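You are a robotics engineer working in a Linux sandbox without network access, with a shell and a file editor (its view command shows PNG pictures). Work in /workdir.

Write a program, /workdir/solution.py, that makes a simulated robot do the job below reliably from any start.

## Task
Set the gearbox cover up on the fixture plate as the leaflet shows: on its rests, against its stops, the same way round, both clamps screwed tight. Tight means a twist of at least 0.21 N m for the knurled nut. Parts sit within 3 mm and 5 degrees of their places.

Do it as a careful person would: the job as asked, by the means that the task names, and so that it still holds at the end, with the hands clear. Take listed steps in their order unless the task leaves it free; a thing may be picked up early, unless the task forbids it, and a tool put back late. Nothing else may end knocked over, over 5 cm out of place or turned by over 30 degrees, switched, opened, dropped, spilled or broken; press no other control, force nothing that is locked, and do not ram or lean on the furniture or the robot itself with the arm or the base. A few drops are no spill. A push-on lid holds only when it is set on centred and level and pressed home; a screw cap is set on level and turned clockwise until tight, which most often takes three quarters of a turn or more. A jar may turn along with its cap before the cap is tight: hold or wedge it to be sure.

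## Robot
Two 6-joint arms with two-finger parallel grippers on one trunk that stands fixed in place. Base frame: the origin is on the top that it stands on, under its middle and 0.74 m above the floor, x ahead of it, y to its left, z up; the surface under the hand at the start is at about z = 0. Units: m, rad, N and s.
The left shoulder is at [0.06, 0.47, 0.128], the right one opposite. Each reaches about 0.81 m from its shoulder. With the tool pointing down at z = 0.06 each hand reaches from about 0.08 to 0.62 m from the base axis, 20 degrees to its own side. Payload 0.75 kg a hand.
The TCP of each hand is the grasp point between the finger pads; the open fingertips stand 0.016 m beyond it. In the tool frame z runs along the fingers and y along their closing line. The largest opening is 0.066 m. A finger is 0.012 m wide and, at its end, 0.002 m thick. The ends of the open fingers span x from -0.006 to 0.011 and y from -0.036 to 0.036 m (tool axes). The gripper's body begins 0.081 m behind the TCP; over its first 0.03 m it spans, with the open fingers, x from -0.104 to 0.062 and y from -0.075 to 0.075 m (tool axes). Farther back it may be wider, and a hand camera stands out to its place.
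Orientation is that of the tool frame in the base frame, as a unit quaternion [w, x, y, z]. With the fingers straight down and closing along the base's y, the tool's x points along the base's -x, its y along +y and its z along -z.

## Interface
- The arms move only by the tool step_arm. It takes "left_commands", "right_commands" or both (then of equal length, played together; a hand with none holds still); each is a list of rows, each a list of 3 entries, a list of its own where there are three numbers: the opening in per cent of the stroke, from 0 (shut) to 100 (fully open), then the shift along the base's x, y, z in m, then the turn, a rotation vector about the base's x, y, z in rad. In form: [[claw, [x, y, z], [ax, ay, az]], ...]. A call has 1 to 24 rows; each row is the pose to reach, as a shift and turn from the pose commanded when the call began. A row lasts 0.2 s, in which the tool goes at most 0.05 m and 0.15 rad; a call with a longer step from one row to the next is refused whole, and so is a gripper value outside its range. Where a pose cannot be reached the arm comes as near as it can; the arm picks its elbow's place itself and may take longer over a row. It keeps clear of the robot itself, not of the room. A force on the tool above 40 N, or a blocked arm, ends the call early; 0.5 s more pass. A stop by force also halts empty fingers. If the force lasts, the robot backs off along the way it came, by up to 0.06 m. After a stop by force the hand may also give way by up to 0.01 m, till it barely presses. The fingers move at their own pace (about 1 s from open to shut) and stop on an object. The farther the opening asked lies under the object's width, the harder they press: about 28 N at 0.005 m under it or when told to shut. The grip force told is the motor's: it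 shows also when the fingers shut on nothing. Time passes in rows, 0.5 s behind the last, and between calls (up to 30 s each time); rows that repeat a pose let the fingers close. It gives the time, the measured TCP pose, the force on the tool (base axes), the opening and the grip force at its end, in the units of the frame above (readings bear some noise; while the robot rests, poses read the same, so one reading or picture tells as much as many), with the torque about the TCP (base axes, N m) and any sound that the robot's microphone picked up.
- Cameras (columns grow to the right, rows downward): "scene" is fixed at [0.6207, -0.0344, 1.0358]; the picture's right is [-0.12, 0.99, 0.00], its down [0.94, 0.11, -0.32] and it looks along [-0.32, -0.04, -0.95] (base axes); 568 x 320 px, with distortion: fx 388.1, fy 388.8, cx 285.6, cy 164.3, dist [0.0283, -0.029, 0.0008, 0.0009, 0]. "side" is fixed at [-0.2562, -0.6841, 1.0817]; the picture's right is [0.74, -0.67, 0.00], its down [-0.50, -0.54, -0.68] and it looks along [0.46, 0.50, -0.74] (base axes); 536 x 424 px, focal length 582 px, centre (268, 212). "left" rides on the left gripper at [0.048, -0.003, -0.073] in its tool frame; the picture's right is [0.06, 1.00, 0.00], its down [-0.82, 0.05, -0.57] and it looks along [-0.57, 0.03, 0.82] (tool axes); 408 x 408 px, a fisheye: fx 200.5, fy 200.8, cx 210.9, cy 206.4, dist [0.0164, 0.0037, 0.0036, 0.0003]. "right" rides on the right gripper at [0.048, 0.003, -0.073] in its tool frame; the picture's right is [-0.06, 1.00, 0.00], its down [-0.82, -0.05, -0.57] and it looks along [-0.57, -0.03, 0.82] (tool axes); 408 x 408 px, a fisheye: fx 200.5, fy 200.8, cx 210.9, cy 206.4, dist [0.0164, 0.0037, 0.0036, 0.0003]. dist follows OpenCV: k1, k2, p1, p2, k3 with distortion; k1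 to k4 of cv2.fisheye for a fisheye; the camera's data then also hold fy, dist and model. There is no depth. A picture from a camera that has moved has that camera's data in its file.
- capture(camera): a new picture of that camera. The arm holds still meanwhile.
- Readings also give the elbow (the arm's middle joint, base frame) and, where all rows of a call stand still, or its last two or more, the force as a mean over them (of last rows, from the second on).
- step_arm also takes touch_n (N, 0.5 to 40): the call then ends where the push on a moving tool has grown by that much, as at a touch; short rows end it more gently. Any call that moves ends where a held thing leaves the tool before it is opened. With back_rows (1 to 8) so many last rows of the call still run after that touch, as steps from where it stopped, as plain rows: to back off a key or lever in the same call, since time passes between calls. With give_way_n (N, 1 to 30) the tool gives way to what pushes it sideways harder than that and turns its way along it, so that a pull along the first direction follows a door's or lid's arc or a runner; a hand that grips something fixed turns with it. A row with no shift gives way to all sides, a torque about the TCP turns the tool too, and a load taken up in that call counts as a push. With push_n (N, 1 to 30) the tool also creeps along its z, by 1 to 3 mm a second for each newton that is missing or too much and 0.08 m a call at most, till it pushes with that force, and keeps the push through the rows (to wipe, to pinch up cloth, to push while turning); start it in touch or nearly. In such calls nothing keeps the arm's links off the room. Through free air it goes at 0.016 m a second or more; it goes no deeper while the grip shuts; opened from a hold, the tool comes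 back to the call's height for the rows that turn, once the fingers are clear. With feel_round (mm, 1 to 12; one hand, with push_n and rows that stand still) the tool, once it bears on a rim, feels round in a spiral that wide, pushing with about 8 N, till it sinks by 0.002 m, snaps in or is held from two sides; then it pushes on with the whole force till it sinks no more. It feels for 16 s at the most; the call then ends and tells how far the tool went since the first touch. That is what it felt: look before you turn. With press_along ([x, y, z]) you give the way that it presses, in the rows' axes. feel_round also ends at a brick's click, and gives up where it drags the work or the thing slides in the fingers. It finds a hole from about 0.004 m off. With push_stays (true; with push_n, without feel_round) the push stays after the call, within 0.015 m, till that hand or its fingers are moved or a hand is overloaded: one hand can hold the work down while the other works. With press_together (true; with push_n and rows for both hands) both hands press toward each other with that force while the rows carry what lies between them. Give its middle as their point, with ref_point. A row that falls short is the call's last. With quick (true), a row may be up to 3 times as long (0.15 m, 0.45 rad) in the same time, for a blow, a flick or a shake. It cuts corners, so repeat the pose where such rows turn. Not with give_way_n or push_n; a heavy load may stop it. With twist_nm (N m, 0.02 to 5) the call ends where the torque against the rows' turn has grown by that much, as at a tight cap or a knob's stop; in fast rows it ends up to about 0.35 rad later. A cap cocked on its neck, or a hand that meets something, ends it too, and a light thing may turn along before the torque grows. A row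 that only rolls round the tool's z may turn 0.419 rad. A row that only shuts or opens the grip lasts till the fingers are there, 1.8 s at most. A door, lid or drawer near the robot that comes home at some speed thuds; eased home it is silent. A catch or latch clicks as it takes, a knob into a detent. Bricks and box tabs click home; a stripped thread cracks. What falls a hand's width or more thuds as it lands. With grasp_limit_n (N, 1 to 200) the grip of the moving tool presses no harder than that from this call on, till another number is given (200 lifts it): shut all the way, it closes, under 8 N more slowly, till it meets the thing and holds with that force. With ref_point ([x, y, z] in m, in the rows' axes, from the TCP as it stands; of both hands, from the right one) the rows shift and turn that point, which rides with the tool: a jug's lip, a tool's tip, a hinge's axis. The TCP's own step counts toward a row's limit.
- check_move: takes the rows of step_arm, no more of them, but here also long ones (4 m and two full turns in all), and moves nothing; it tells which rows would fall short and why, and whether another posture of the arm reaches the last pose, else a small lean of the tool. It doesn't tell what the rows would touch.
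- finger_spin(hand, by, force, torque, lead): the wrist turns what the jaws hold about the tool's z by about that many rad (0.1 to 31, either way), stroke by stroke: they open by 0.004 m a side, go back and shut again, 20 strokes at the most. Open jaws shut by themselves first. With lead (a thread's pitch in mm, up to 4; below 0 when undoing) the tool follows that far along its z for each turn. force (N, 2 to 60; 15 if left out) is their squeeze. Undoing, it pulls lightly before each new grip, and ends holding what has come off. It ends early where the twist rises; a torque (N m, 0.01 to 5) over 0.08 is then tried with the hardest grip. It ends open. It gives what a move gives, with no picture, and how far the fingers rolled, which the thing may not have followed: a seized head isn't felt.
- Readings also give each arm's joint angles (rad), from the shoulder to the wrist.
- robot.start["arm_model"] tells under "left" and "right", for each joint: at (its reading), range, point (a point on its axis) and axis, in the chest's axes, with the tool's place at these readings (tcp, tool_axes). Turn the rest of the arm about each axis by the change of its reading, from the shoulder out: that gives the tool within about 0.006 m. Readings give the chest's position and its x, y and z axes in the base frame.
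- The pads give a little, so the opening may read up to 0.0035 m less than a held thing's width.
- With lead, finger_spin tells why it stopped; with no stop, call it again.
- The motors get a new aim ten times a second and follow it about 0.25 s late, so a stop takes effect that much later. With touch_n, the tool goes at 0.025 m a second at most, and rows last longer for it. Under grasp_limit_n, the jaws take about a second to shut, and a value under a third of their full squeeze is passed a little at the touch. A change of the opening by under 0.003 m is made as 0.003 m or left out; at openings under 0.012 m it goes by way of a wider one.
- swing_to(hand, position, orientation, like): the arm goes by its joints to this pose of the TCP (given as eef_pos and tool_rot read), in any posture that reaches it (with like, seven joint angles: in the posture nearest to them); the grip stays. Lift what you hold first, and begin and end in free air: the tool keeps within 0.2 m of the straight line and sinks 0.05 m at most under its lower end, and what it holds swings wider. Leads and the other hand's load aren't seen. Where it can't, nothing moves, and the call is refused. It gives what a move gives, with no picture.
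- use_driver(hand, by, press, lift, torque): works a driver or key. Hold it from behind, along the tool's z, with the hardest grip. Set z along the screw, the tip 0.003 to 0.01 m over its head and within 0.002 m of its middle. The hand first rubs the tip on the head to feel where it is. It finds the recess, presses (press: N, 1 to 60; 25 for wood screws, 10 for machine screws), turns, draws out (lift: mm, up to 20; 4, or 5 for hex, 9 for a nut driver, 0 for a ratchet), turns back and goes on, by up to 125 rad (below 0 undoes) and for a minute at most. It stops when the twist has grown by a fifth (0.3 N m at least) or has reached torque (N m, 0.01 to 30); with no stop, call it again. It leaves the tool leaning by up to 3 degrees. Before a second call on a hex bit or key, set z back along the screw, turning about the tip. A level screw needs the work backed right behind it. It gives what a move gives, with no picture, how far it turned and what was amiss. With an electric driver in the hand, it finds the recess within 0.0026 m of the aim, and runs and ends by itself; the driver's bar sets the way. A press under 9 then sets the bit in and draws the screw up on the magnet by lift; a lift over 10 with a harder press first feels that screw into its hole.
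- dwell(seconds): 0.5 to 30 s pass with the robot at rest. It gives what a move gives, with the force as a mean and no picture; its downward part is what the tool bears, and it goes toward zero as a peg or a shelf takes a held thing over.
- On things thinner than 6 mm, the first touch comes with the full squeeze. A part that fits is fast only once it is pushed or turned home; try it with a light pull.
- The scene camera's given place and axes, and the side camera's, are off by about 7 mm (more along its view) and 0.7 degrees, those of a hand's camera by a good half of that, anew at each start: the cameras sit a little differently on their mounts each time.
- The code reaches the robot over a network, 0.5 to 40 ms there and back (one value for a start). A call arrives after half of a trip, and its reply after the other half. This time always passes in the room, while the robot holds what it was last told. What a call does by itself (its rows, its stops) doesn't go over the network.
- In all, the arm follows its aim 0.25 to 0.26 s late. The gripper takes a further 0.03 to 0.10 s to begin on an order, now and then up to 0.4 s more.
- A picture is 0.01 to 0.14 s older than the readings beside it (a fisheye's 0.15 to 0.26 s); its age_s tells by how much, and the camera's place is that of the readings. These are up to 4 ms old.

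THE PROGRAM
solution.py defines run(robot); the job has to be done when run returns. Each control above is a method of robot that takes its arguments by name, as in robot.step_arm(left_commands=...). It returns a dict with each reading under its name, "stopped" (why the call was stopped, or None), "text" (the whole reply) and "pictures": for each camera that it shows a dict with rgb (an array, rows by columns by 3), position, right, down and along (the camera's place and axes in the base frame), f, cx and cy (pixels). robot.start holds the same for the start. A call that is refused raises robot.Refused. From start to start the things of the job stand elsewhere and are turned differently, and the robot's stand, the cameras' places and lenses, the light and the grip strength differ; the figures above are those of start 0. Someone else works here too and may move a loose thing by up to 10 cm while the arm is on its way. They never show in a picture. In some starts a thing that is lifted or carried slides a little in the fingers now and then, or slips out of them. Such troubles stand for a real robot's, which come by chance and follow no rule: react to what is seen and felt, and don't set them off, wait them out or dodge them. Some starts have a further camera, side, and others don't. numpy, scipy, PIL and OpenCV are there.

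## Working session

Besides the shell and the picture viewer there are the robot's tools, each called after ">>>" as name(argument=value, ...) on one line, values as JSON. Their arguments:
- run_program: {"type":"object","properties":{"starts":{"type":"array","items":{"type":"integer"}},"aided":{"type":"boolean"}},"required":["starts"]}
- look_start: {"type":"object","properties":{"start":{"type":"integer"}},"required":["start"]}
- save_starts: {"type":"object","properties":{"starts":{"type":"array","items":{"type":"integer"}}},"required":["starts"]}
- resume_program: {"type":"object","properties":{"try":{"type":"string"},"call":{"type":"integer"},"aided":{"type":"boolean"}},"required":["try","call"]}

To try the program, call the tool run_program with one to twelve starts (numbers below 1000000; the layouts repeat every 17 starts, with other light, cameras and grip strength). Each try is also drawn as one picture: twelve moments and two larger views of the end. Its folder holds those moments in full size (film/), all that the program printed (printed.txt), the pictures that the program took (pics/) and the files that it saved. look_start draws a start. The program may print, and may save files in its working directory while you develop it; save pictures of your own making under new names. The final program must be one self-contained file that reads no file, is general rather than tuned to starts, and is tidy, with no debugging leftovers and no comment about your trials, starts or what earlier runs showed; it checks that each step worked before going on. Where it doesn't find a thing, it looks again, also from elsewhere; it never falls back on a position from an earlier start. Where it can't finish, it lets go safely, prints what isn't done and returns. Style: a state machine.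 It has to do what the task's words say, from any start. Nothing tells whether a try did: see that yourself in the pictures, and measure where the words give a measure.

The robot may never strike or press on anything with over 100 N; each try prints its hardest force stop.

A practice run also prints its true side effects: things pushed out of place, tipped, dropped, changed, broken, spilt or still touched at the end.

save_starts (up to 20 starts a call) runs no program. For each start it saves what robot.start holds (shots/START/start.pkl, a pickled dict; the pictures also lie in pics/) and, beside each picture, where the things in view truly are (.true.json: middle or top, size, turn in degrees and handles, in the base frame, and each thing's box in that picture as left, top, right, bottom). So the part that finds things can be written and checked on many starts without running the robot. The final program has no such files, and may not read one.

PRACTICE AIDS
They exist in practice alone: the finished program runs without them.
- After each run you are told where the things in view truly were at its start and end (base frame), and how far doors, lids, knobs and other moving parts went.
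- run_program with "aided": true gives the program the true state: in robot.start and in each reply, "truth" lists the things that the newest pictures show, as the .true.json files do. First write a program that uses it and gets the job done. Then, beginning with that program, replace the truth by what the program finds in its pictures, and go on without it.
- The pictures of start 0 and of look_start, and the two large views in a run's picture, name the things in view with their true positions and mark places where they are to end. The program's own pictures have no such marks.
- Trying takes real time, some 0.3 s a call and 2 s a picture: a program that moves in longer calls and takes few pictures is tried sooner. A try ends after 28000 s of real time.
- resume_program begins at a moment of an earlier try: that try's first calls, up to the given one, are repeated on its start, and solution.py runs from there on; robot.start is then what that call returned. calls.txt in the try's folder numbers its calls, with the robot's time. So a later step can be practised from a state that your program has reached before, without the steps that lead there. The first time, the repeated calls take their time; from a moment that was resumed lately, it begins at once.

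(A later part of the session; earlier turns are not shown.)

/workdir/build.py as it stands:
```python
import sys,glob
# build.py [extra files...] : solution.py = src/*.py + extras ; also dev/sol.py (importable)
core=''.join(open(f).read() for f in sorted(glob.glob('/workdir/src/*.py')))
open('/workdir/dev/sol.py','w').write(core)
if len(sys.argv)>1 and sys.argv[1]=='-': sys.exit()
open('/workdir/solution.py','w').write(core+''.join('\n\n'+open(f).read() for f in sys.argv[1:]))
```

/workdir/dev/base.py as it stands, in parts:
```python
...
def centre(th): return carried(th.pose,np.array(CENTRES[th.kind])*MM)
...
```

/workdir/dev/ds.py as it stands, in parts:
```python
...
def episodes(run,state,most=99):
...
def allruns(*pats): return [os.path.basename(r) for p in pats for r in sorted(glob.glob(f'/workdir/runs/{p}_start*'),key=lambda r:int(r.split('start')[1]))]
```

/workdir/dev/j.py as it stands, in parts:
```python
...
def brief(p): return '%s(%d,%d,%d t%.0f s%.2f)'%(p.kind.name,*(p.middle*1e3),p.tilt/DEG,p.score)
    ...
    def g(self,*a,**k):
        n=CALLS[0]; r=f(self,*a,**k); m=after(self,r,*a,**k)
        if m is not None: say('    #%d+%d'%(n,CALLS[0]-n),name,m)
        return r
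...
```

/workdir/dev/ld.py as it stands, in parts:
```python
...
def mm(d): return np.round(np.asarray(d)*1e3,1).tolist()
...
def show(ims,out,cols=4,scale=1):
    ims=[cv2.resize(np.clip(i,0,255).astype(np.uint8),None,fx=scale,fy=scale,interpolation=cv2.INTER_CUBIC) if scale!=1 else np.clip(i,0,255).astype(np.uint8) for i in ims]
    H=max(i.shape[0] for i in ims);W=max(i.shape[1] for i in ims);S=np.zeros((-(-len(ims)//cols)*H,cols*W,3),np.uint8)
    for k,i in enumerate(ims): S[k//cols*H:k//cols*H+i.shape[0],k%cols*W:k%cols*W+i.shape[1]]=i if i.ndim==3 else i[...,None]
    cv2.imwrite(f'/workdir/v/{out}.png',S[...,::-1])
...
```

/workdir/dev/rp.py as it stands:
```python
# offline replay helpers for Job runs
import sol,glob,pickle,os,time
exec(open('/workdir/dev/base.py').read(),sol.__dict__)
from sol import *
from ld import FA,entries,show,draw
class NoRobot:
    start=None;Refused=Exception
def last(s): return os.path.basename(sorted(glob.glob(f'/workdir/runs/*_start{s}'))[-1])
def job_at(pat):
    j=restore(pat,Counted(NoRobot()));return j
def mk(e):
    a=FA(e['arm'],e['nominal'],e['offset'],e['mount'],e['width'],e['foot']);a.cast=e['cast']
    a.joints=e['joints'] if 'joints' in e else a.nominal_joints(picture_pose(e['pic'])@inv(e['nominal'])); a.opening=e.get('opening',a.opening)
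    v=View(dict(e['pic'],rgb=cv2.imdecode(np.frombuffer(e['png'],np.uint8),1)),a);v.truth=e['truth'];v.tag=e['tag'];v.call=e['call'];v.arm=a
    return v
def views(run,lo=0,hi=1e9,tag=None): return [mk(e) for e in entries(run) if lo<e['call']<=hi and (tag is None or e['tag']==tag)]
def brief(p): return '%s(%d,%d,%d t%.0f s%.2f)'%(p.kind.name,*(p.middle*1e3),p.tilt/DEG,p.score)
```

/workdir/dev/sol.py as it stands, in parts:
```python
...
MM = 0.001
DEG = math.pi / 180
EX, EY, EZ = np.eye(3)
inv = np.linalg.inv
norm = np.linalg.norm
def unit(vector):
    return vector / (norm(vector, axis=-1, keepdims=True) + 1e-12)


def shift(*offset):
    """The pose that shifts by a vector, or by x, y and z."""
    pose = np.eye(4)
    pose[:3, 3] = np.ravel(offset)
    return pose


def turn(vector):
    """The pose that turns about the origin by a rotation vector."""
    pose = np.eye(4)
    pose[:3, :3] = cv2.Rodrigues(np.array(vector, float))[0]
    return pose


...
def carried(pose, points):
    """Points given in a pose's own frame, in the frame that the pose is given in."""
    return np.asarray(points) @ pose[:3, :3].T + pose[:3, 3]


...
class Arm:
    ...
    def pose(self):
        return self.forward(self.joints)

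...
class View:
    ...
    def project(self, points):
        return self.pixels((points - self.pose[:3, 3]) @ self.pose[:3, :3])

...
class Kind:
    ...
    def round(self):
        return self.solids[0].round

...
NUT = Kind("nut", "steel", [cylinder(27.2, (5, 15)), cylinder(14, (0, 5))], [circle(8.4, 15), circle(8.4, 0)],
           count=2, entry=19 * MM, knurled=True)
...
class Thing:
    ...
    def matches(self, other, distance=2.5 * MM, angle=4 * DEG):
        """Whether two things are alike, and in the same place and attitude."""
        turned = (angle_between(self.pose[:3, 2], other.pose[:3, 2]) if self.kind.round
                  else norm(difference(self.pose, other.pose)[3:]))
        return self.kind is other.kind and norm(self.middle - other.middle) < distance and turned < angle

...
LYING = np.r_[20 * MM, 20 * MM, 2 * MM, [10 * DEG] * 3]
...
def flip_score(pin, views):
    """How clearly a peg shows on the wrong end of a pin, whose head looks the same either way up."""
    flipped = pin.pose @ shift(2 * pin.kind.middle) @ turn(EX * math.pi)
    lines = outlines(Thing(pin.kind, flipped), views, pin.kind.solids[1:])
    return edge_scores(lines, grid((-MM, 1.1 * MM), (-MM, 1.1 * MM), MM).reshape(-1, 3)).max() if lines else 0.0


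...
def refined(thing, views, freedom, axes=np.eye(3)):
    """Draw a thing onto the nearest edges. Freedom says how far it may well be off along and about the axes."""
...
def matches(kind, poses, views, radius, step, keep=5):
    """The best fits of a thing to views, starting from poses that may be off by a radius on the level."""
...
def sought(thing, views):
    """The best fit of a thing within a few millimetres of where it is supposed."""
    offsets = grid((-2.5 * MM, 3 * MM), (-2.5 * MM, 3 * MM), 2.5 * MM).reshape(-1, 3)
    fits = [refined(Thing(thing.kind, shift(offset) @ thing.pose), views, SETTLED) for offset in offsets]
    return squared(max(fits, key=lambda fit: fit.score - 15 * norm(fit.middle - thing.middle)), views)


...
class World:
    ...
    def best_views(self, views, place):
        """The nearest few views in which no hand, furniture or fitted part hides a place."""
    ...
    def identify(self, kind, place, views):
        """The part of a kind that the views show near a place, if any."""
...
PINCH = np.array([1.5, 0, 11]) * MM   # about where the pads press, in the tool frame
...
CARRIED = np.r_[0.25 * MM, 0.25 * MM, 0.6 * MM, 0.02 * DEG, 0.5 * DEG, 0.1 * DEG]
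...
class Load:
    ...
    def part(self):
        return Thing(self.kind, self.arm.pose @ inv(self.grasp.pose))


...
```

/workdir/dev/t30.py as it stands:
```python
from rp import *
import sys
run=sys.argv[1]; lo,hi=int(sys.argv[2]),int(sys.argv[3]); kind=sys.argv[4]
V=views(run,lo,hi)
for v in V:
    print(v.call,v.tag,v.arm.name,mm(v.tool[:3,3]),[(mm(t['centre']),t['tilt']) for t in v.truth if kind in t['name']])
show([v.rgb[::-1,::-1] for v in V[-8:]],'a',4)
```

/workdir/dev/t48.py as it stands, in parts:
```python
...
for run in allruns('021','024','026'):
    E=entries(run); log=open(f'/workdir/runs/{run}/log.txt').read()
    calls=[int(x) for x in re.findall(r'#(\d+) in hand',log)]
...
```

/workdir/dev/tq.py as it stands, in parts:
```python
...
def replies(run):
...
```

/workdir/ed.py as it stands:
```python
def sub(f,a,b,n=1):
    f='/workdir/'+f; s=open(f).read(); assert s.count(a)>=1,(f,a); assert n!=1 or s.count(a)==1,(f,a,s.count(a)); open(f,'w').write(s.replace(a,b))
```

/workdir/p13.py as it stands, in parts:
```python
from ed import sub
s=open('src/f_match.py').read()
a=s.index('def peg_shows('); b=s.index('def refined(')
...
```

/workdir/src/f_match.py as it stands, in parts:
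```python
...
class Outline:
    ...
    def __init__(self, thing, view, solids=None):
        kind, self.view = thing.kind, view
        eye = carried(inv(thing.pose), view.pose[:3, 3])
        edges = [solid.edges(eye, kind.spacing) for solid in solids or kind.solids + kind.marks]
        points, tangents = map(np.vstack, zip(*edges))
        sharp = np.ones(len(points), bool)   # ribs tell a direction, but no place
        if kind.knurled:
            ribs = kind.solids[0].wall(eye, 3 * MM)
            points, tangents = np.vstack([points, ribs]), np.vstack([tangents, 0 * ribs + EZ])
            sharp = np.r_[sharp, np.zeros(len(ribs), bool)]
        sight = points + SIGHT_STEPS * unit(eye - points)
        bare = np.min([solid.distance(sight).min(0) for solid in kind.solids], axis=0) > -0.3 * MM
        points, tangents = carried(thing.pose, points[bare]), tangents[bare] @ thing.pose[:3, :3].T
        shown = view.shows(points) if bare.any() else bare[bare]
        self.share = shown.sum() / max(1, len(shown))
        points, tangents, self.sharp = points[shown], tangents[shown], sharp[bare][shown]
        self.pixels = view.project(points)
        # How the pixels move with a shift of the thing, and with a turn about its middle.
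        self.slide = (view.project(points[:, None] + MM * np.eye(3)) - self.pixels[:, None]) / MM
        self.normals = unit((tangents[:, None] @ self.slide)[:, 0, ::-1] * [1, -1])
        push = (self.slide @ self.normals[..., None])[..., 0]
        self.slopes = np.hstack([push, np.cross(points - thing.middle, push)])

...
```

```bash
cd /workdir/dev && cat base.py | head -70; cat tq.py | head -20; python t30.py 029_start51 612 628 nut
```

```text
# ---- development aids ----
import pickle, time, sys, os, glob, types
np.set_printoptions(precision=2,suppress=True,linewidth=170)
NAMES={'rest button':REST,'stop post':STOP,'cast gearbox cover':COVER,'heel clamp':CLAMP,'knurled nut':NUT}
CENTRES={REST:(0,0,3),STOP:(0,0,11),COVER:(0,0,13),CLAMP:(0,-2,21),NUT:(0,0,7.5)}
LOG=[]; TRUTH=[]; TAG=['']; CALLS=[0]
def mmd(d): return np.round(np.asarray(d)*([1e3]*3+[1/DEG]*3),1).tolist()
def mm(d): return np.round(np.asarray(d)*1e3,1).tolist()
class Counted:
    def __init__(s,robot): s._r=robot; s.start=robot.start; s.Refused=robot.Refused
    def __getattr__(s,n):
        f=getattr(s._r,n)
        def g(**k):
            CALLS[0]+=1; r=f(**k)
            with open('replies.txt','a') as o: o.write('#%d %s %s\n   %s\n'%(CALLS[0],n,{a:(b if 'commands' not in a else '%d rows claw %.0f to %s'%(len(b),b[-1][0],mmd(np.r_[b[-1][1],b[-1][2]]))) for a,b in k.items()},'' if n=='capture' else r['text'].replace('\n',' | ')))
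            return r
        return g
def _look(self):
    r=self.link.robot.capture(camera=self.name); p=r['pictures'][self.name]; v=View(p,self)
    v.truth=r.get('truth') or []; v.index=len(LOG); TRUTH[:]=v.truth
    e=dict(pic={k:x for k,x in p.items() if k!='rgb'},png=cv2.imencode('.png',p['rgb'])[1].tobytes(),arm=self.name,width=self.width,offset=self.offset.copy(),foot=self.foot.copy(),mount=self.mount.copy(),nominal=self.nominal_mount,truth=v.truth,tag=TAG[0],cast=self.cast.copy(),call=CALLS[0],joints=v.joints,opening=self.opening)
    LOG.append(CALLS[0])
    with open('views.pkl','ab') as f: pickle.dump(e,f)
    return v
Arm.look=_look
def true_part(t,frame=np.eye(4)):
    k=NAMES[t['name']]
    return Thing(k,frame@shift(t['centre'])@turn(EZ*t['yaw']*DEG)@turn(EX*t['tilt']*DEG)@shift(-np.array(CENTRES[k])*MM))
def centre(th): return carried(th.pose,np.array(CENTRES[th.kind])*MM)
def true_things(robot):
    out=[]
    for t in robot.start['truth']:
        if not any(t['name']==o['name'] and t['centre']==o['centre'] for o in out): out.append(t)
    return out
def true_plate(T):
    t=[t for t in T if t['name']=='fixture plate'][0]
    return shift(*t['centre'][:2],PLATE_TOP)@turn(EZ*t['yaw']*DEG)
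G=globals()
class _P(pickle.Pickler):
    def persistent_id(s,o):
        if isinstance(o,Counted): return ('robot',)
        if isinstance(o,Kind): return ('g',[k for k,v in G.items() if v is o][0])
        if isinstance(o,type) and G.get(o.__name__) is o and o.__module__==Arm.__module__: return ('g',o.__name__)
        if isinstance(o,types.MethodType): return ('m',o.__self__,o.__name__)
    def reducer_override(s,o):
        if isinstance(o,type): return NotImplemented
        if G.get(type(o).__name__) is type(o) and type(o).__module__==Arm.__module__ and not isinstance(o,Exception):
            d=dict(o.__dict__)
            if isinstance(o,Link): d['readings']=None
            return (object.__new__,(type(o),),d)
        return NotImplemented
def checkpoint(obj,name=''):
    with open('cp_%04d_%s.pkl'%(CALLS[0],name),'wb') as f: _P(f).dump((CALLS[0],obj))
def restore(path,robot):
    class U(pickle.Unpickler):
        def persistent_load(s,p): return robot if p[0]=='robot' else G[p[1]] if p[0]=='g' else getattr(p[1],p[2])
    CALLS[0],obj=U(open(glob.glob('/workdir/runs/'+path)[0],'rb')).load()
    obj.link.readings=robot.start
    if hasattr(obj,'world') and not hasattr(obj.world,'doubts'): obj.world.doubts={}
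    return obj
import sys,re
def replies(run):
    txt=open(f'/workdir/runs/{run}/replies.txt').read().split('\n'); out=[]
    for a,b in zip(txt[::2],txt[1::2]):
        R={}
        for f in b.split(' | '):
            if ':' in f:
                k,v=f.strip().split(':',1)
                try: R[k]=eval(v)
                except Exception: R[k]=v
        out.append((int(a[1:].split()[0]),a,b,R))
    return out
if __name__=='__main__':
  for run in sys.argv[1:]:
    print(run); prev=None
    for n,a,b,R in replies(run):
        if 'twist_nm' in a:
            h='left' if 'left_commands' in a else 'right'; P=prev
            st=re.search(r'stopped in row (\d+)',b); rows=re.search(r"'(\d+) rows",a).group(1)
            if st or int(rows)<20: print(' ',n,rows,'stop',st and st.group(1),'q6 %.2f'%R[h+'_joint angles'][6],'Mz',P[h+'_moment'][2],'->',R[h+'_moment'][2],'F',R[h+'_contact_force'],'grip',R[h+'_gripper_force'],'w',R[h+'_width'],'moved',[round(1e3*(x-y),1) for x,y in zip(R[h+'_eef_pos'],P[h+'_eef_pos'])],R.get('sound',''))
615 PUT right [303.8, -142.6, 135.6] [([305.0, -40.0, 83.0], 0), ([304.0, -142.0, 122.0], 0)]
623 PUT right [307.6, -135.4, 104.8] [([305.0, -40.0, 83.0], 0), ([308.0, -134.0, 97.0], 48)]
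628 CHECK right [308.4, -135.0, 135.7] [([305.0, -40.0, 83.0], 0), ([301.0, -63.0, 42.0], 180)]
```

View /workdir/v/a.png

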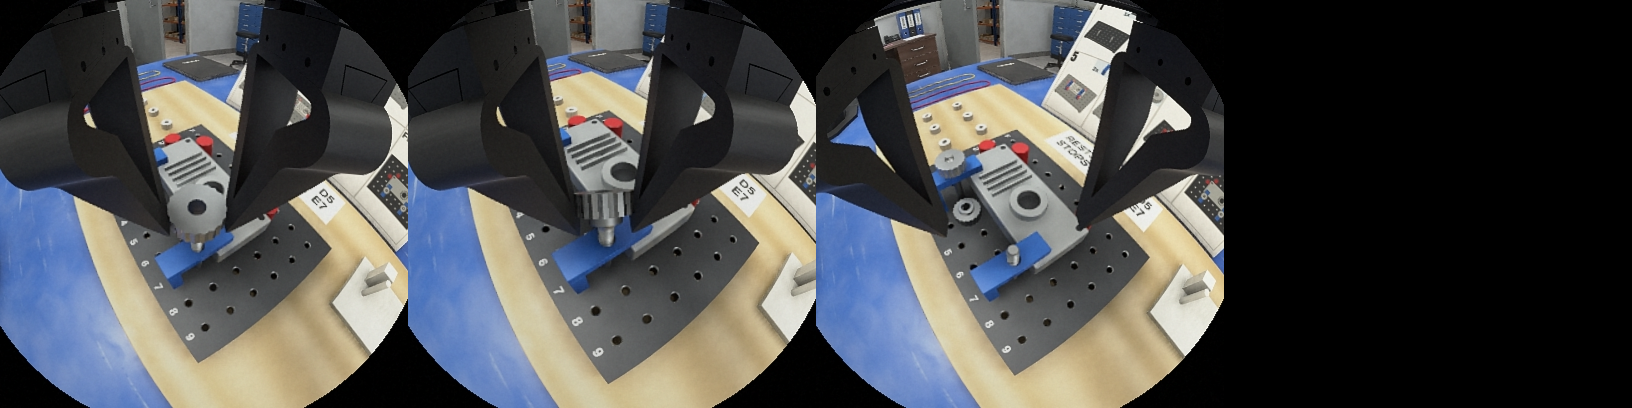

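```bash
cd /workdir/dev && cat > t74.py <<'E'
from tq import *
import glob,os,numpy as np
rows=[]
for d in sorted(glob.glob('/workdir/runs/02[6-9]_start*')):
    run=os.path.basename(d); L=open(d+'/log.txt').read().split('\n'); R={n:(a,b,r) for n,a,b,r in replies(run)}
    for i,l in enumerate(L):
        m=re.match(r'    #(\d+)\+1 lower aim (6|-3|14) at (\[.*?\])',l)
        if not m or 'settle' not in L[i-1]: continue
        n=int(m.group(1)); at=eval(m.group(3)); kind={'6':'nut','-3':'pin','14':'clamp'}[m.group(2)]
        s=re.match(r'    #(\d+)\+(\d+) settle (\[.*?\])',L[i-1]); res=eval(s.group(3))
        prev=eval(re.search(r'to (\[.*?\])',R[n][0]).group(1)); cur=eval(re.search(r'to (\[.*?\])',R[n+1][0]).group(1))
        h='left' if 'left_commands' in R[n][0] else 'right'
        rows.append((kind,run,n,int(s.group(2)),res[:3],prev[2],cur[2],at[:3],'feel' in L[i+1],h))
for k in('nut','pin','clamp'):
    X=[r for r in rows if r[0]==k]
    for nm,f in(('last up',lambda r:r[5]>2),('last flat',lambda r:abs(r[5])<=2),('last down',lambda r:r[5]<-2)):
        Y=[r for r in X if f(r)]; print(k,nm,len(Y),'feel',sum(r[8] for r in Y))
for r in rows:
    if r[0]=='nut' and (r[8] or r[7][2]>9.5): print(r[1:])
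E
python t74.py
```

```text
nut last up 21 feel 1
nut last flat 31 feel 1
nut last down 18 feel 1
pin last up 82 feel 10
pin last flat 106 feel 7
pin last down 79 feel 4
clamp last up 19 feel 0
clamp last flat 29 feel 1
clamp last down 23 feel 1
('026_start6', 585, 6, [-0.3, -0.5, -0.4], -0.4, -35.0, [1.9, 4.2, 17.0], True, 'right')
('029_start43', 479, 6, [-0.2, 0.3, 1.1], 0.7, -17.5, [0.0, 0.7, 10.3], False, 'right')
('029_start51', 618, 3, [0.4, 0.1, -0.4], 12.4, -34.1, [0.1, 3.5, 14.2], True, 'right')
('029_start53', 709, 1, [0.5, -0.1, 0.3], -18.6, -17.8, [1.1, 3.3, 14.1], True, 'right')
('029_start56', 601, 3, [0.2, 0.1, -0.4], 0.5, -40.3, [1.8, 1.3, 13.4], False, 'right')
('029_start56', 614, 5, [-0.3, -0.0, 0.5], -24.9, -17.5, [0.6, 0.7, 11.3], False, 'right')
```

```bash
cd /workdir/dev && cat ld.py | head -40; cat > t75.py <<'E'
from ds import *
def crop(v,p,r=45,s=4):
    u=v.project(p); x,y=int(u[0]),int(u[1]); im=cv2.copyMakeBorder(v.rgb,r,r,r,r,cv2.BORDER_CONSTANT)[y:y+2*r,x:x+2*r]
    return cv2.resize(im[::-1,::-1],None,fx=s,fy=s,interpolation=cv2.INTER_CUBIC)
if __name__=='__main__':
    V=views('029_start53',685,722); out=[]
    for v in V:
        T=[t for t in v.truth if 'nut' in t['name'] and t['tilt']>90]
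        print(v.call,v.tag,[(mm(t['centre']),t['tilt']) for t in T])
        if T: out.append(crop(v,np.array(T[0]['centre'])))
    show(out,'a',4)
E
python t75.py
```

```text
from sol import *
import pickle,glob,time,os
np.set_printoptions(precision=2,suppress=True,linewidth=170)
NAMES={'rest button':REST,'stop post':STOP,'cast gearbox cover':COVER,'heel clamp':CLAMP,'knurled nut':NUT}
def mmd(d): return np.round(np.asarray(d)*([1e3]*3+[1/DEG]*3),1).tolist()
def mm(d): return np.round(np.asarray(d)*1e3,1).tolist()
class FA(Arm):
    width=0
    joints=None
    opening=STROKE
    def __init__(s,name,nominal,offset,mount,width=STROKE,foot=np.eye(4)):
        s.foot=foot;s.cast=np.zeros(2,np.float32)
        s.name=name;s.side=1 if name=='left' else -1;s.shoulder=SHOULDER*[1,s.side,1];s.nominal_mount=nominal;s.offset=offset;s.mount=mount;s.width=width;s.opening=0 if width<.06 else STROKE
def entries(run):
    out=[]
    with open(f'/workdir/runs/{run}/views.pkl','rb') as f:
        while True:
            try: out.append(pickle.load(f))
            except EOFError: break
    return out
def mkview(e,cal=None):
    o,m,ft=(e["offset"],e["mount"],e.get("foot",np.eye(4))) if cal is None else (tuple(cal[e["arm"]])+(np.eye(4),))[:3]
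    a=FA(e['arm'],e['nominal'],o,m,e["width"],ft)
    a.joints=e['joints'] if 'joints' in e else a.nominal_joints(picture_pose(e['pic'])@inv(e['nominal']))
    v=View(dict(e['pic'],rgb=cv2.imdecode(np.frombuffer(e['png'],np.uint8),1)),a);v.truth=e['truth'];v.tag=e['tag'];v.arm=a
    return v
def cal(run): return pickle.load(open(f'/workdir/runs/{run}/cal.pkl','rb'))
def true_plate(T):
    t=[t for t in T if t['name']=='fixture plate'][0]
    return shift(*t['centre'][:2],PLATE_TOP)@turn(EZ*t['yaw']*DEG)
def runs(*pats): return [os.path.basename(r) for p in pats for r in sorted(glob.glob(f'/workdir/runs/{p}_start*'),key=lambda r:int(r.split('start')[1]))]
def show(ims,out,cols=4,scale=1):
    ims=[cv2.resize(np.clip(i,0,255).astype(np.uint8),None,fx=scale,fy=scale,interpolation=cv2.INTER_CUBIC) if scale!=1 else np.clip(i,0,255).astype(np.uint8) for i in ims]
    H=max(i.shape[0] for i in ims);W=max(i.shape[1] for i in ims);S=np.zeros((-(-len(ims)//cols)*H,cols*W,3),np.uint8)
    for k,i in enumerate(ims): S[k//cols*H:k//cols*H+i.shape[0],k%cols*W:k%cols*W+i.shape[1]]=i if i.ndim==3 else i[...,None]
    cv2.imwrite(f'/workdir/v/{out}.png',S[...,::-1])
def true_part(t):
    k=NAMES[t['name']]; c={REST:(0,0,3),STOP:(0,0,11),COVER:(0,0,13),CLAMP:(0,-2,21),NUT:(0,0,7.5)}[k]
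    return Thing(k,shift(t['centre'])@turn(EZ*t['yaw']*DEG)@turn(EX*t['tilt']*DEG)@shift(-np.array(c)*MM))
def centre(th): return carried(th.pose,np.array({REST:(0,0,3),STOP:(0,0,11),COVER:(0,0,13),CLAMP:(0,-2,21),NUT:(0,0,7.5)}[th.kind])*MM)
690 INSPECT [([371.0, -481.0, 10.0], 170)]
693 INSPECT [([371.0, -481.0, 10.0], 170)]
696 INSPECT [([371.0, -481.0, 10.0], 170)]
698 PICK [([371.0, -481.0, 10.0], 170)]
703 PICK [([371.0, -481.0, 10.0], 171)]
708 PUT [([257.0, -137.0, 121.0], 177)]
714 PUT [([257.0, -136.0, 100.0], 152)]
719 CHECK [([256.0, -137.0, 98.0], 150)]
722 TIGHTEN [([256.0, -137.0, 98.0], 150)]
```

View /workdir/v/a.png

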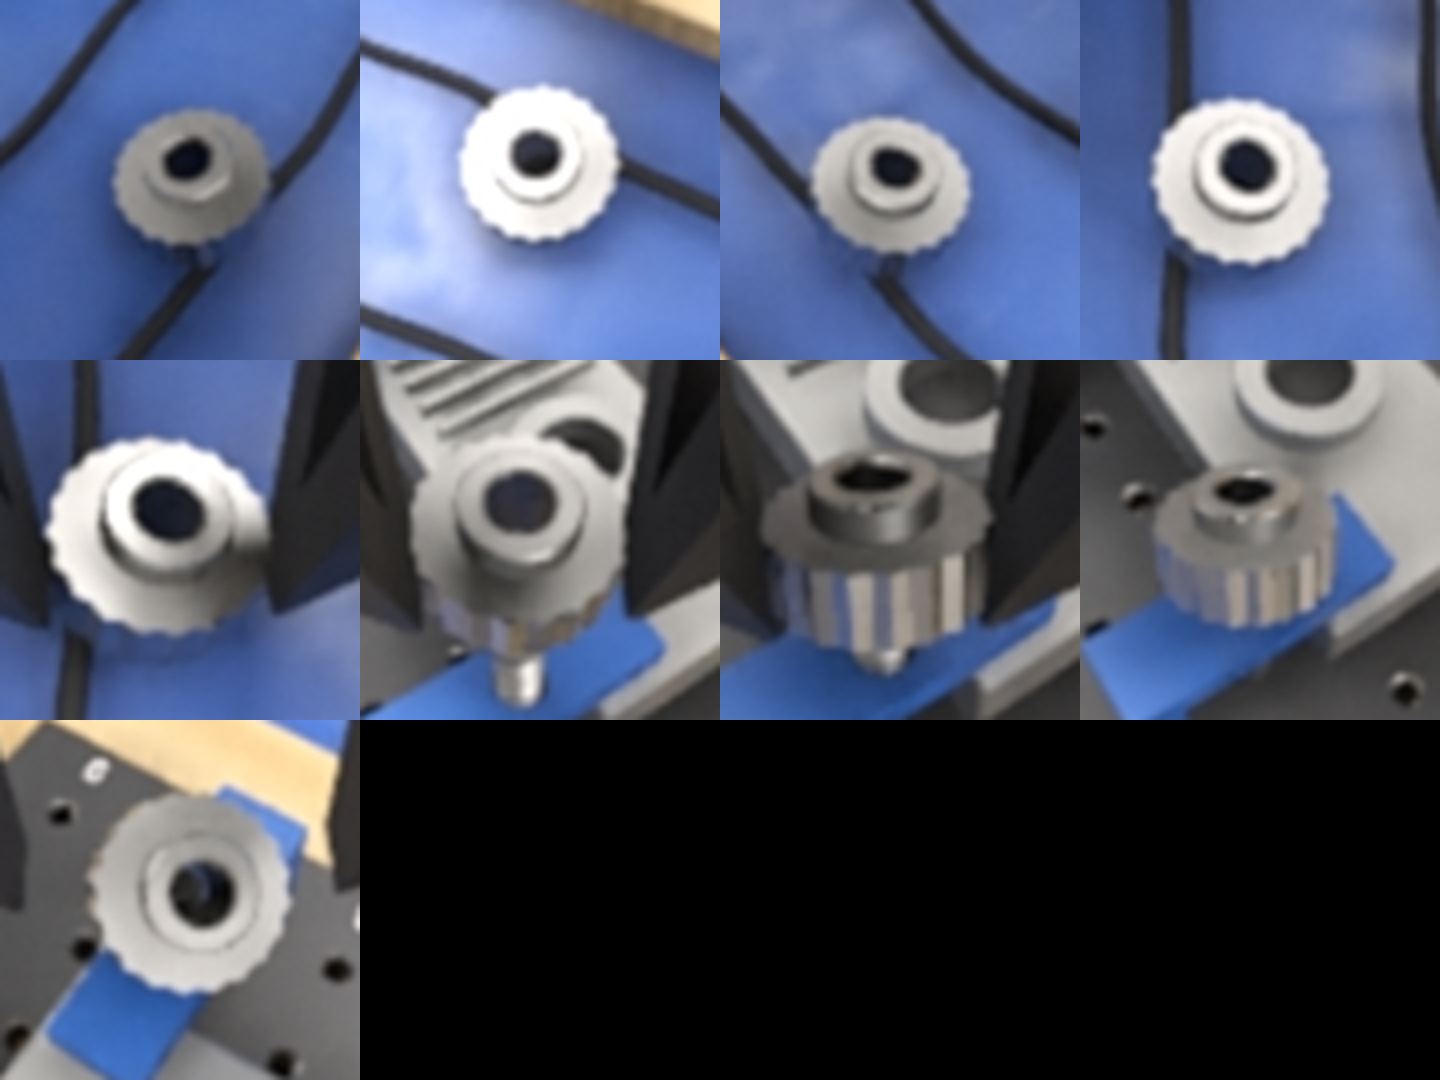

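```bash
cd /workdir && python build.py - && cd dev && cat t71.py && cat > t76.py <<'E'
from ds import *
import sys
def flipped(p): return Thing(p.kind,p.pose@shift(2*p.kind.middle)@turn(EX*math.pi))
res=[]
for run in allruns(*sys.argv[1:]):
    for c,j,es,truth in episodes(run,'INSPECT'):
        if j.part.kind is not NUT: continue
        T=[t for t in truth if t[0] is NUT and norm(t[1]-j.part.middle)<.02]
        if not T: continue
        V=[mk(e) for e in es]; w=j.world; w.loose=[p for p in w.loose if p is not j.part]
        f=w.identify(NUT,j.part.middle,V)
        if f is None: print(run,c,'none',T[0][2]); continue
        b=w.best_views(V,f.middle); g=refined(flipped(f),b,LYING); h=refined(f,b,LYING)
        res.append((run,c,T[0][2],f.tilt/DEG,f.score,flip_score(f,b),h.score,g.tilt/DEG,g.score,flip_score(g,b),1e3*(centre(f)-T[0][1])[2]))
up=np.array([r[2:] for r in res if r[2]<5]); print('upright',len(up)); print(np.percentile(up,[0,5,50,95,100],axis=0))
for r in res:
    if r[2]>=5: print(r[0][1:],r[1],'true %d | fit t%.0f s%.2f flip %.2f free %.2f | flipped t%.0f s%.2f flip %.2f dz %.1f'%r[2:])
E
time python t76.py 028 029
```

```text
from ds import *
import sys
real=sol.pin_bonus; out=[]
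for run in allruns(*sys.argv[1:]):
    for c,j,es,truth in episodes(run,'INSPECT'):
        p=j.part
        if p.kind not in PINS: continue
        V=[mk(e) for e in es]; w=j.world
        if p in w.loose: w.loose.remove(p)
        T=[(q,t) for k,q,t in truth if k is p.kind and norm(q-centre(p))<.025]
        S={}
        def spy(part,views): S[part]=(part.score,real(part,views)); return S[part][1]
        sol.pin_bonus=spy
        w.identify(p.kind,p.middle,V)
        out.append((run[2:],c,p.kind.name,[(s,a,min([norm(q-centre(f))*1e3 for q,t in T],default=99),f.tilt/DEG) for f,(s,a) in S.items()]))
pickle.dump(out,open('sil.pkl','wb'))
upright 22
[[  0.     0.     0.7    0.14   0.7  177.95   0.46   0.    -1.15]
 [  0.     0.     0.7    0.16   0.72 178.37   0.46   0.    -1.07]
 [  0.     0.     0.75   0.2    0.75 178.68   0.48   0.    -0.78]
 [  0.     0.     0.79   0.22   0.79 179.3    0.51   0.    -0.08]
 [  0.     0.     0.81   0.23   0.81 179.65   0.51   0.     0.69]]
28_start16 565 true 53 | fit t52 s0.66 flip 0.32 free 0.66 | flipped t128 s0.46 flip 0.43 dz -1.4
28_start17 478 true 90 | fit t93 s0.57 flip 0.55 free 0.57 | flipped t88 s0.51 flip 0.64 dz 0.3
28_start27 452 true 60 | fit t61 s0.67 flip 0.43 free 0.67 | flipped t118 s0.51 flip 0.59 dz -1.4
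28_start27 579 true 90 | fit t92 s0.57 flip 0.59 free 0.59 | flipped t89 s0.50 flip 0.65 dz -0.8
28_start33 618 true 56 | fit t56 s0.64 flip 0.35 free 0.64 | flipped t125 s0.46 flip 0.51 dz -0.9
28_start37 581 true 90 | fit t91 s0.62 flip 0.61 free 0.63 | flipped t89 s0.49 flip 0.69 dz -0.2
28_start50 652 true 53 | fit t53 s0.67 flip 0.35 free 0.67 | flipped t127 s0.46 flip 0.47 dz -1.7
29_start43 579 true 52 | fit t50 s0.66 flip 0.39 free 0.64 | flipped t128 s0.50 flip 0.50 dz -1.3
29_start51 574 true 90 | fit t88 s0.58 flip 0.62 free 0.59 | flipped t92 s0.50 flip 0.66 dz -1.2
29_start51 681 true 180 | fit t180 s0.46 flip 0.00 free 0.45 | flipped t2 s0.41 flip 0.41 dz -0.6
29_start51 734 true 180 | fit t180 s0.71 flip 0.00 free 0.71 | flipped t2 s0.67 flip 0.70 dz -0.7
29_start51 788 true 180 | fit t180 s0.70 flip 0.00 free 0.69 | flipped t1 s0.64 flip 0.68 dz -0.7
29_start51 840 true 180 | fit t180 s0.42 flip 0.00 free 0.42 | flipped t2 s0.35 flip 0.46 dz -0.5
29_start51 1127 true 180 | fit t0 s0.64 flip 0.51 free 0.66 | flipped t178 s0.64 flip 0.00 dz -0.7
29_start53 620 true 90 | fit t90 s0.63 flip 0.58 free 0.63 | flipped t90 s0.51 flip 0.66 dz -0.5
29_start53 685 true 170 | fit t0 s0.73 flip 0.53 free 0.73 | flipped t171 s0.68 flip 0.00 dz -2.8
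29_start53 833 true 180 | fit t0 s0.60 flip 0.51 free 0.68 | flipped t176 s0.62 flip 0.00 dz -0.9
29_start53 894 true 180 | fit t0 s0.63 flip 0.48 free 0.68 | flipped t177 s0.61 flip 0.00 dz -0.6
29_start53 971 true 180 | fit t0 s0.60 flip 0.50 free 0.66 | flipped t174 s0.58 flip 0.00 dz 0.0
29_start53 1047 true 180 | fit t0 s0.58 flip 0.51 free 0.69 | flipped t177 s0.61 flip 0.00 dz 0.4
29_start53 1109 true 180 | fit t0 s0.63 flip 0.54 free 0.67 | flipped t177 s0.64 flip 0.00 dz 0.1
29_start53 1174 true 180 | fit t0 s0.61 flip 0.56 free 0.68 | flipped t176 s0.63 flip 0.00 dz -0.0
29_start55 786 true 180 | fit t180 s0.75 flip 0.00 free 0.76 | flipped t1 s0.76 flip 0.61 dz -0.9
29_start55 837 true 180 | fit t180 s0.75 flip 0.00 free 0.76 | flipped t1 s0.76 flip 0.61 dz -1.1
29_start55 890 true 180 | fit t180 s0.74 flip 0.00 free 0.75 | flipped t1 s0.74 flip 0.62 dz -1.1
29_start55 944 true 180 | fit t180 s0.73 flip 0.00 free 0.74 | flipped t2 s0.73 flip 0.60 dz -1.0
29_start55 998 true 180 | fit t180 s0.75 flip 0.00 free 0.75 | flipped t1 s0.73 flip 0.62 dz -1.0
29_start56 669 true 23 | fit t23 s0.79 flip 0.28 free 0.79 | flipped t159 s0.53 flip 0.65 dz 0.3
29_start60 570 true 53 | fit t52 s0.70 flip 0.33 free 0.70 | flipped t128 s0.52 flip 0.56 dz -1.7
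real	0m38.032s
user	0m37.550s
sys	0m0.568s
```

```bash
cd /workdir && python - <<'E'
from ed import sub
sub('src/f_match.py',"        if kind.knurled:\n","        if kind.knurled and not solids:\n")
E
python build.py - && cd dev && python t76.py 028 029 | cut -c1-110
```

```text
upright 22
[[  0.     0.     0.7    0.14   0.7  177.95   0.46   0.    -1.15]
 [  0.     0.     0.7    0.16   0.72 178.37   0.46   0.    -1.07]
 [  0.     0.     0.75   0.2    0.75 178.68   0.48   0.    -0.78]
 [  0.     0.     0.79   0.22   0.79 179.3    0.51   0.    -0.08]
 [  0.     0.     0.81   0.23   0.81 179.65   0.51   0.     0.69]]
28_start16 565 true 53 | fit t52 s0.66 flip 0.24 free 0.66 | flipped t128 s0.46 flip 0.42 dz -1.4
28_start17 478 true 90 | fit t93 s0.57 flip 0.25 free 0.57 | flipped t88 s0.51 flip 0.49 dz 0.3
28_start27 452 true 60 | fit t61 s0.67 flip 0.30 free 0.67 | flipped t118 s0.51 flip 0.45 dz -1.4
28_start27 579 true 90 | fit t92 s0.57 flip 0.26 free 0.59 | flipped t89 s0.50 flip 0.48 dz -0.8
28_start33 618 true 56 | fit t56 s0.64 flip 0.22 free 0.64 | flipped t125 s0.46 flip 0.27 dz -0.9
28_start37 581 true 90 | fit t91 s0.62 flip 0.35 free 0.63 | flipped t89 s0.49 flip 0.55 dz -0.2
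28_start50 652 true 53 | fit t53 s0.67 flip 0.21 free 0.67 | flipped t127 s0.46 flip 0.47 dz -1.7
29_start43 579 true 52 | fit t50 s0.66 flip 0.28 free 0.64 | flipped t128 s0.50 flip 0.21 dz -1.3
29_start51 574 true 90 | fit t88 s0.58 flip 0.42 free 0.59 | flipped t92 s0.50 flip 0.53 dz -1.2
29_start51 681 true 180 | fit t180 s0.46 flip 0.00 free 0.45 | flipped t2 s0.41 flip 0.41 dz -0.6
29_start51 734 true 180 | fit t180 s0.71 flip 0.00 free 0.71 | flipped t2 s0.67 flip 0.70 dz -0.7
29_start51 788 true 180 | fit t180 s0.70 flip 0.00 free 0.69 | flipped t1 s0.64 flip 0.68 dz -0.7
29_start51 840 true 180 | fit t180 s0.42 flip 0.00 free 0.42 | flipped t2 s0.35 flip 0.46 dz -0.5
29_start51 1127 true 180 | fit t0 s0.64 flip 0.51 free 0.66 | flipped t178 s0.64 flip 0.00 dz -0.7
29_start53 620 true 90 | fit t90 s0.63 flip 0.33 free 0.63 | flipped t90 s0.51 flip 0.46 dz -0.5
29_start53 685 true 170 | fit t0 s0.73 flip 0.53 free 0.73 | flipped t171 s0.68 flip 0.00 dz -2.8
29_start53 833 true 180 | fit t0 s0.60 flip 0.51 free 0.68 | flipped t176 s0.62 flip 0.00 dz -0.9
29_start53 894 true 180 | fit t0 s0.63 flip 0.48 free 0.68 | flipped t177 s0.61 flip 0.00 dz -0.6
29_start53 971 true 180 | fit t0 s0.60 flip 0.50 free 0.66 | flipped t174 s0.58 flip 0.00 dz 0.0
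29_start53 1047 true 180 | fit t0 s0.58 flip 0.51 free 0.69 | flipped t177 s0.61 flip 0.00 dz 0.4
29_start53 1109 true 180 | fit t0 s0.63 flip 0.54 free 0.67 | flipped t177 s0.64 flip 0.00 dz 0.1
29_start53 1174 true 180 | fit t0 s0.61 flip 0.56 free 0.68 | flipped t176 s0.63 flip 0.00 dz -0.0
29_start55 786 true 180 | fit t180 s0.75 flip 0.00 free 0.76 | flipped t1 s0.76 flip 0.61 dz -0.9
29_start55 837 true 180 | fit t180 s0.75 flip 0.00 free 0.76 | flipped t1 s0.76 flip 0.61 dz -1.1
29_start55 890 true 180 | fit t180 s0.74 flip 0.00 free 0.75 | flipped t1 s0.74 flip 0.62 dz -1.1
29_start55 944 true 180 | fit t180 s0.73 flip 0.00 free 0.74 | flipped t2 s0.73 flip 0.60 dz -1.0
29_start55 998 true 180 | fit t180 s0.75 flip 0.00 free 0.75 | flipped t1 s0.73 flip 0.62 dz -1.0
29_start56 669 true 23 | fit t23 s0.79 flip 0.24 free 0.79 | flipped t159 s0.53 flip 0.00 dz 0.3
29_start60 570 true 53 | fit t52 s0.70 flip 0.24 free 0.70 | flipped t128 s0.52 flip 0.31 dz -1.7
```

```bash
cd /workdir/dev && cat > t77.py <<'E'
from ds import *
import sys
res=[];hand=[]
for run in allruns(*sys.argv[1:]):
    for c,j,es,truth in episodes(run,'CHECK'):
        if j.part.kind is not NUT or j.way.target is not j.site: continue
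        T=[t for t in truth if t[0] is NUT and norm(t[1]-j.part.middle)<.02]
        V=[mk(e) for e in es]
        for b in (V[:1],V[1:]):
            if b:
                f=sought(j.part,b); res.append((run,c,len(b),T[0][2] if T else -1,f.score,flip_score(f,b),1e3*(f.middle-j.part.middle)[2],1e3*norm((f.middle-j.part.middle)[:2])))
    for c,j,es,truth in episodes(run,'PUT'):
        if j.load.kind is not NUT: continue
        for k,e in enumerate(es):
            v=mk(e); p=Thing(NUT,v.tool@inv(j.load.grasp.pose)); f=refined(p,[v],CARRIED)
            T=[t for t in v.truth if 'nut' in t['name'] and norm(np.array(t['centre'])-p.middle)<.02]
            hand.append((run,c,k,T[0]['tilt'] if T else -1,f.score,flip_score(f,[v]),j.load.grasp.slant/DEG,v.arm.width*1e3))
for X in res,hand:
    up=np.array([r[2:] for r in X if 0<=r[3]<7]); print('upright',len(up)); print(np.percentile(up,[0,5,50,95,100],axis=0))
    for r in X:
        if not 0<=r[3]<7: print(r[0],r[1],np.round(r[2:],2))
E
time python t77.py 026 027 028 029
```

```text
upright 65
[[ 1.    0.    0.62  0.11 -0.05  0.02]
 [ 1.    0.    0.7   0.13  0.03  0.08]
 [ 1.    0.    0.79  0.18  0.13  0.4 ]
 [ 1.    0.    0.85  0.22  0.19  0.94]
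 [ 1.    0.    0.87  0.23  0.23  1.18]]
026_start6 592 [ 1.   36.    0.18  0.24  0.05  4.04]
026_start6 592 [ 2.   36.    0.14  0.08 -0.05  2.47]
029_start51 626 [ 1.   -1.    0.07 -0.11 -0.    0.13]
029_start51 626 [ 2.   -1.    0.07 -0.11 -0.03  0.58]
029_start53 717 [  1.   150.     0.5    0.06   0.09   2.09]
029_start56 620 [ 1.   23.    0.36  0.21 -0.02  2.97]
029_start56 620 [ 2.   23.    0.59  0.22  0.25  4.77]
upright 134
[[ 0.    0.    0.07 -0.01  0.01 24.8 ]
 [ 0.    0.    0.53  0.01  0.02 24.8 ]
 [ 0.    0.    0.7   0.1   0.18 25.1 ]
 [ 1.    2.    0.82  0.19 44.97 26.9 ]
 [ 1.    4.    0.86  0.27 45.43 27.  ]]
029_start51 612 [ 1.   48.    0.1   0.36  0.08 24.9 ]
029_start53 704 [  0.   177.     0.32   0.52   0.01  25.2 ]
029_start53 704 [  1.   152.     0.43   0.23   0.01  24.9 ]
029_start56 606 [ 0.   25.    0.11  0.13  0.09 25.  ]
029_start56 606 [ 1.   23.    0.09  0.15  0.09 25.  ]
real	0m19.748s
user	0m18.160s
sys	0m1.311s
```

```bash
cd /workdir/dev && cat > t78.py <<'E'
from ds import *
from t75 import crop
import sys
out=[]
for run,c0 in (('029_start51',612),('029_start56',595),('029_start56',606),('029_start53',704),('026_start6',None)):
    for c,j,es,truth in episodes(run,'PUT'):
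        if j.load.kind is not NUT or (c0 and c!=c0): continue
        for k,e in enumerate(es):
            v=mk(e); p=Thing(NUT,v.tool@inv(j.load.grasp.pose)); f=refined(p,[v],CARRIED)
            T=[t for t in v.truth if 'nut' in t['name'] and norm(np.array(t['centre'])-p.middle)<.02]
            if T[0]['tilt']<7 and f.score>.45: continue
            across=unit(v.tool[:3,1]*[1,1,0]); pinch=carried(v.tool,PINCH)
            poses=[shift(pinch)@turn(across*s*DEG)@shift(-pinch)@p.pose for s in range(-80,81,10)]
            t=time.time(); F=matches(NUT,poses,[v],6*MM,MM,3); b=max(F,key=lambda f:f.score)
            tc=carried(j.frame,T[0]['centre'])
            print(run,c,k,'true',T[0]['tilt'],'s0 %.2f'%f.score,'local true',mm(carried(inv(v.tool),tc)),'was',mm(carried(inv(v.tool),centre(p))),brief(b),mm(carried(inv(v.tool),centre(b))),'%.1fs'%(time.time()-t))
            out.append(crop(v,p.middle,50,3))
show(out,'a',4)
E
python t78.py
```

```text
029_start51 612 1 true 48 s0 0.10 local true [-1.5, 0.0, 7.8] was [-0.7, 0.2, 13.7] nut(310,-129,91 t49 s0.40) [-5.0, 0.5, 14.7] 0.1s
029_start56 595 0 true 0 s0 0.07 local true [-1.7, 0.1, 12.6] was [0.4, 0.0, 13.3] nut(419,-85,121 t0 s0.70) [-2.7, 0.2, 13.1] 0.1s
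029_start56 606 0 true 25 s0 0.11 local true [-1.1, -0.0, 9.8] was [0.4, 0.0, 13.3] nut(420,-85,122 t21 s0.61) [-3.7, -0.1, 12.8] 0.1s
029_start56 606 1 true 23 s0 0.09 local true [-0.8, 0.4, 9.7] was [0.4, 0.0, 13.3] nut(422,-84,96 t20 s0.56) [-4.6, -0.9, 13.4] 0.1s
029_start53 704 0 true 177 s0 0.32 local true [-3.1, -0.1, 12.9] was [0.4, 0.2, 13.2] nut(256,-135,123 t22 s0.62) [-5.7, -0.4, 12.9] 0.0s
029_start53 704 1 true 152 s0 0.43 local true [-0.9, -0.5, 6.8] was [0.4, 0.2, 13.2] nut(254,-134,96 t28 s0.53) [0.1, 0.2, 12.8] 0.1s
026_start6 576 0 true 1 s0 0.15 local true [-3.5, -1.0, 13.7] was [-1.3, -0.3, 12.9] nut(323,-77,121 t0 s0.66) [-3.3, -0.5, 12.8] 0.1s
```

View /workdir/v/a.png

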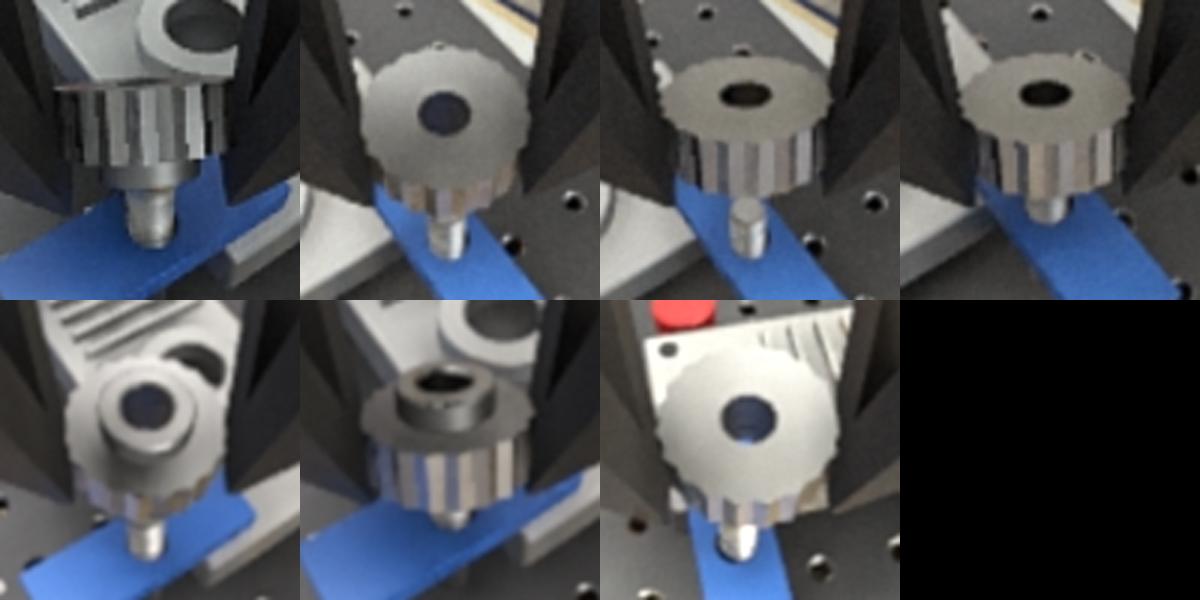

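```bash
cd /workdir && awk '/^#581 INSPECT/,/^#620 /' runs/029_start56/log.txt | cut -c1-150;  awk '/^#685 INSPECT/,/^#717 /' runs/029_start53/log.txt | cut -c1-150 | tail -14; grep -A14 '^#576 CARRY' runs/026_start6/log.txt | cut -c1-150
```

```text
#581 INSPECT 2s cpu t=1167 nut at B7 <- nut(512,-348,21 t0 s0.75) R0>R0 site 0.2 err[2.3, 1.3, -1.2] t0/0
    #589+1 grip right 42 -> 42.0 
    #590+1 settle [0.7, -0.5, -0.3, 0.1, 0.1, 0.0]
    #591+1 settle [-0.3, -0.1, 0.5, 0.1, -0.0, -0.2]
    #592+1 grip right 0 -> 25.2 
    #594 in hand [0.4, 0.0, 10.8] change [0.0, 0.0, 0.0, 0.0, 0.0, 0.0] err[0.6, 0.2, -1.2] t0/0
#587 PICK 0s cpu t=1180 
#595 CARRY 0s cpu t=1180 nut at B7 <- nut(512,-348,21 t0 s0.75) R0>R0 site 0.2
    #596+1 settle [-0.0, 0.1, 2.2, 0.1, -0.1, 0.2]
    #598 in hand [0.4, 0.0, 10.8] change [0.0, 0.0, 0.0, 0.0, 0.0, 0.0] err[-1.5, -1.5, -0.7] t0/0
    #598 plate [-0.2, -0.4, -0.1]
    #598+3 settle [0.2, 0.1, -0.4, -0.1, 0.2, -0.0]
    #601+1 lower aim 6 at [1.8, 1.3, 13.4, 0.9, -0.8, -0.1] F [9.6, 9.6, 14.8]
    #602+1 lower aim 2 at [-0.1, 0.3, 12.9, 0.9, -0.6, -0.1] F [-5.3, -5.9, 8.3]
#595 PUT SETBACK 0s cpu t=1192 
#603 RECOVER 0s cpu t=1195 
#606 CARRY 0s cpu t=1195 nut at B7 <- nut(512,-348,21 t0 s0.75) R0>R0 site 0.2
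    #607+1 settle [0.3, 0.1, 1.0, -0.1, 0.1, 0.0]
    #609 in hand [0.4, 0.0, 10.8] change [0.0, 0.0, 0.0, 0.0, 0.0, 0.0] err[-1.0, -1.0, -3.5] t0/25
    #609 plate [0.3, -0.2, 0.1]
    #609+5 settle [-0.3, -0.0, 0.5, 0.1, 0.0, 0.2]
    #614+1 lower aim 6 at [0.6, 0.7, 11.3, 0.5, -0.4, -0.3] F [6.5, 7.9, 17.1]
    #615+1 lower aim 2 at [0.1, 0.1, 10.8, 0.5, -0.4, -0.2] F [2.1, 4.4, 16.9]
    #617 in hand [0.4, 0.0, 10.8] change [0.0, 0.0, 0.0, 0.0, 0.0, 0.0] err[-0.5, -1.1, -3.7] t1/23
    #618+1 grip right 42 -> 41.9 
#606 PUT 1s cpu t=1212 
    #620+1 grip right 66 -> 65.9 
    #622 plate [-0.4, 0.0, -0.1]
    #622 sought 0.36 [2.5, 1.6, -0.0] tilt 0.0 
    #626 plate [0.3, 0.7, -0.4]
    #626 sought 0.58 [4.0, 2.8, 0.3] tilt 0.0 
#620 CHECK SETBACK 1s cpu t=1219 
    #706+1 settle [-0.2, 0.2, -0.2, 0.1, 0.2, -0.0]
    #708 in hand [-2.1, 0.1, 10.7] change [-2.5, -0.1, 0.0, -0.0, -0.0, 0.0] err[-0.7, -0.8, -0.3] t0/177
    #708 plate [0.0, -0.2, 0.0]
    #708+1 settle [0.5, -0.1, 0.3, -0.1, -0.1, -0.0]
    #709+1 lower aim 6 at [1.1, 3.3, 14.1, 1.4, -0.4, -0.1] F [2.0, 4.4, 20.7]
    #710+2 feel_round 
    #712+1 lower aim 2 at [1.0, 0.6, 10.0, 0.5, -0.4, 0.2] F [-0.2, 0.1, 20.0]
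    #714 in hand [-2.1, 0.1, 11.7] change [0.0, 0.0, 0.9, -0.0, 10.3, -0.0] err[-0.1, 1.0, -7.3] t10/152
    #715+1 grip right 42 -> 42.0 
#704 PUT 1s cpu t=1644 
    #717+1 grip right 66 -> 66.1 
    #719 plate [0.1, 0.1, -0.1]
    #719 sought 0.50 [0.4, 2.0, 0.1] tilt 0.0 
#717 CHECK 0s cpu t=1646 
#576 CARRY 0s cpu t=1348 nut at B3 <- nut(364,-339,22 t0 s0.74) R0>R0 site 0.0
    #577+1 settle [-1.0, 0.3, 1.7, 0.2, -0.1, -0.2]
    #579 in hand [-1.2, -0.3, 7.4] change [0.0, -0.0, -2.9, -0.0, 0.0, 0.0] err[-1.8, -1.5, 3.7] t0/1
    #579 plate [0.1, 0.0, 0.0]
    #579+6 settle [-0.3, -0.5, -0.4, -0.3, 0.1, -0.0]
    #585+1 lower aim 6 at [1.9, 4.2, 17.0, 1.6, -1.1, -0.2] F [7.5, 8.9, 17.6]
    #586+2 feel_round 
    #588+1 lower aim 2 at [0.6, 1.0, 10.7, 0.5, -0.5, 0.3] F [2.7, 3.6, 19.5]
    #590+1 grip right 42 -> 41.7 
#576 PUT 0s cpu t=1382 
    #592+1 grip right 66 -> 65.8 
    #594 plate [0.3, 0.1, -0.2]
    #594 in place False 0.20 [-2.3, 2.9, 0.0] tilt 0.0 
    #598 in place False 0.15 [-0.4, 2.2, -0.0] tilt 0.0 
#592 CHECK SETBACK 1s cpu t=1390 
```

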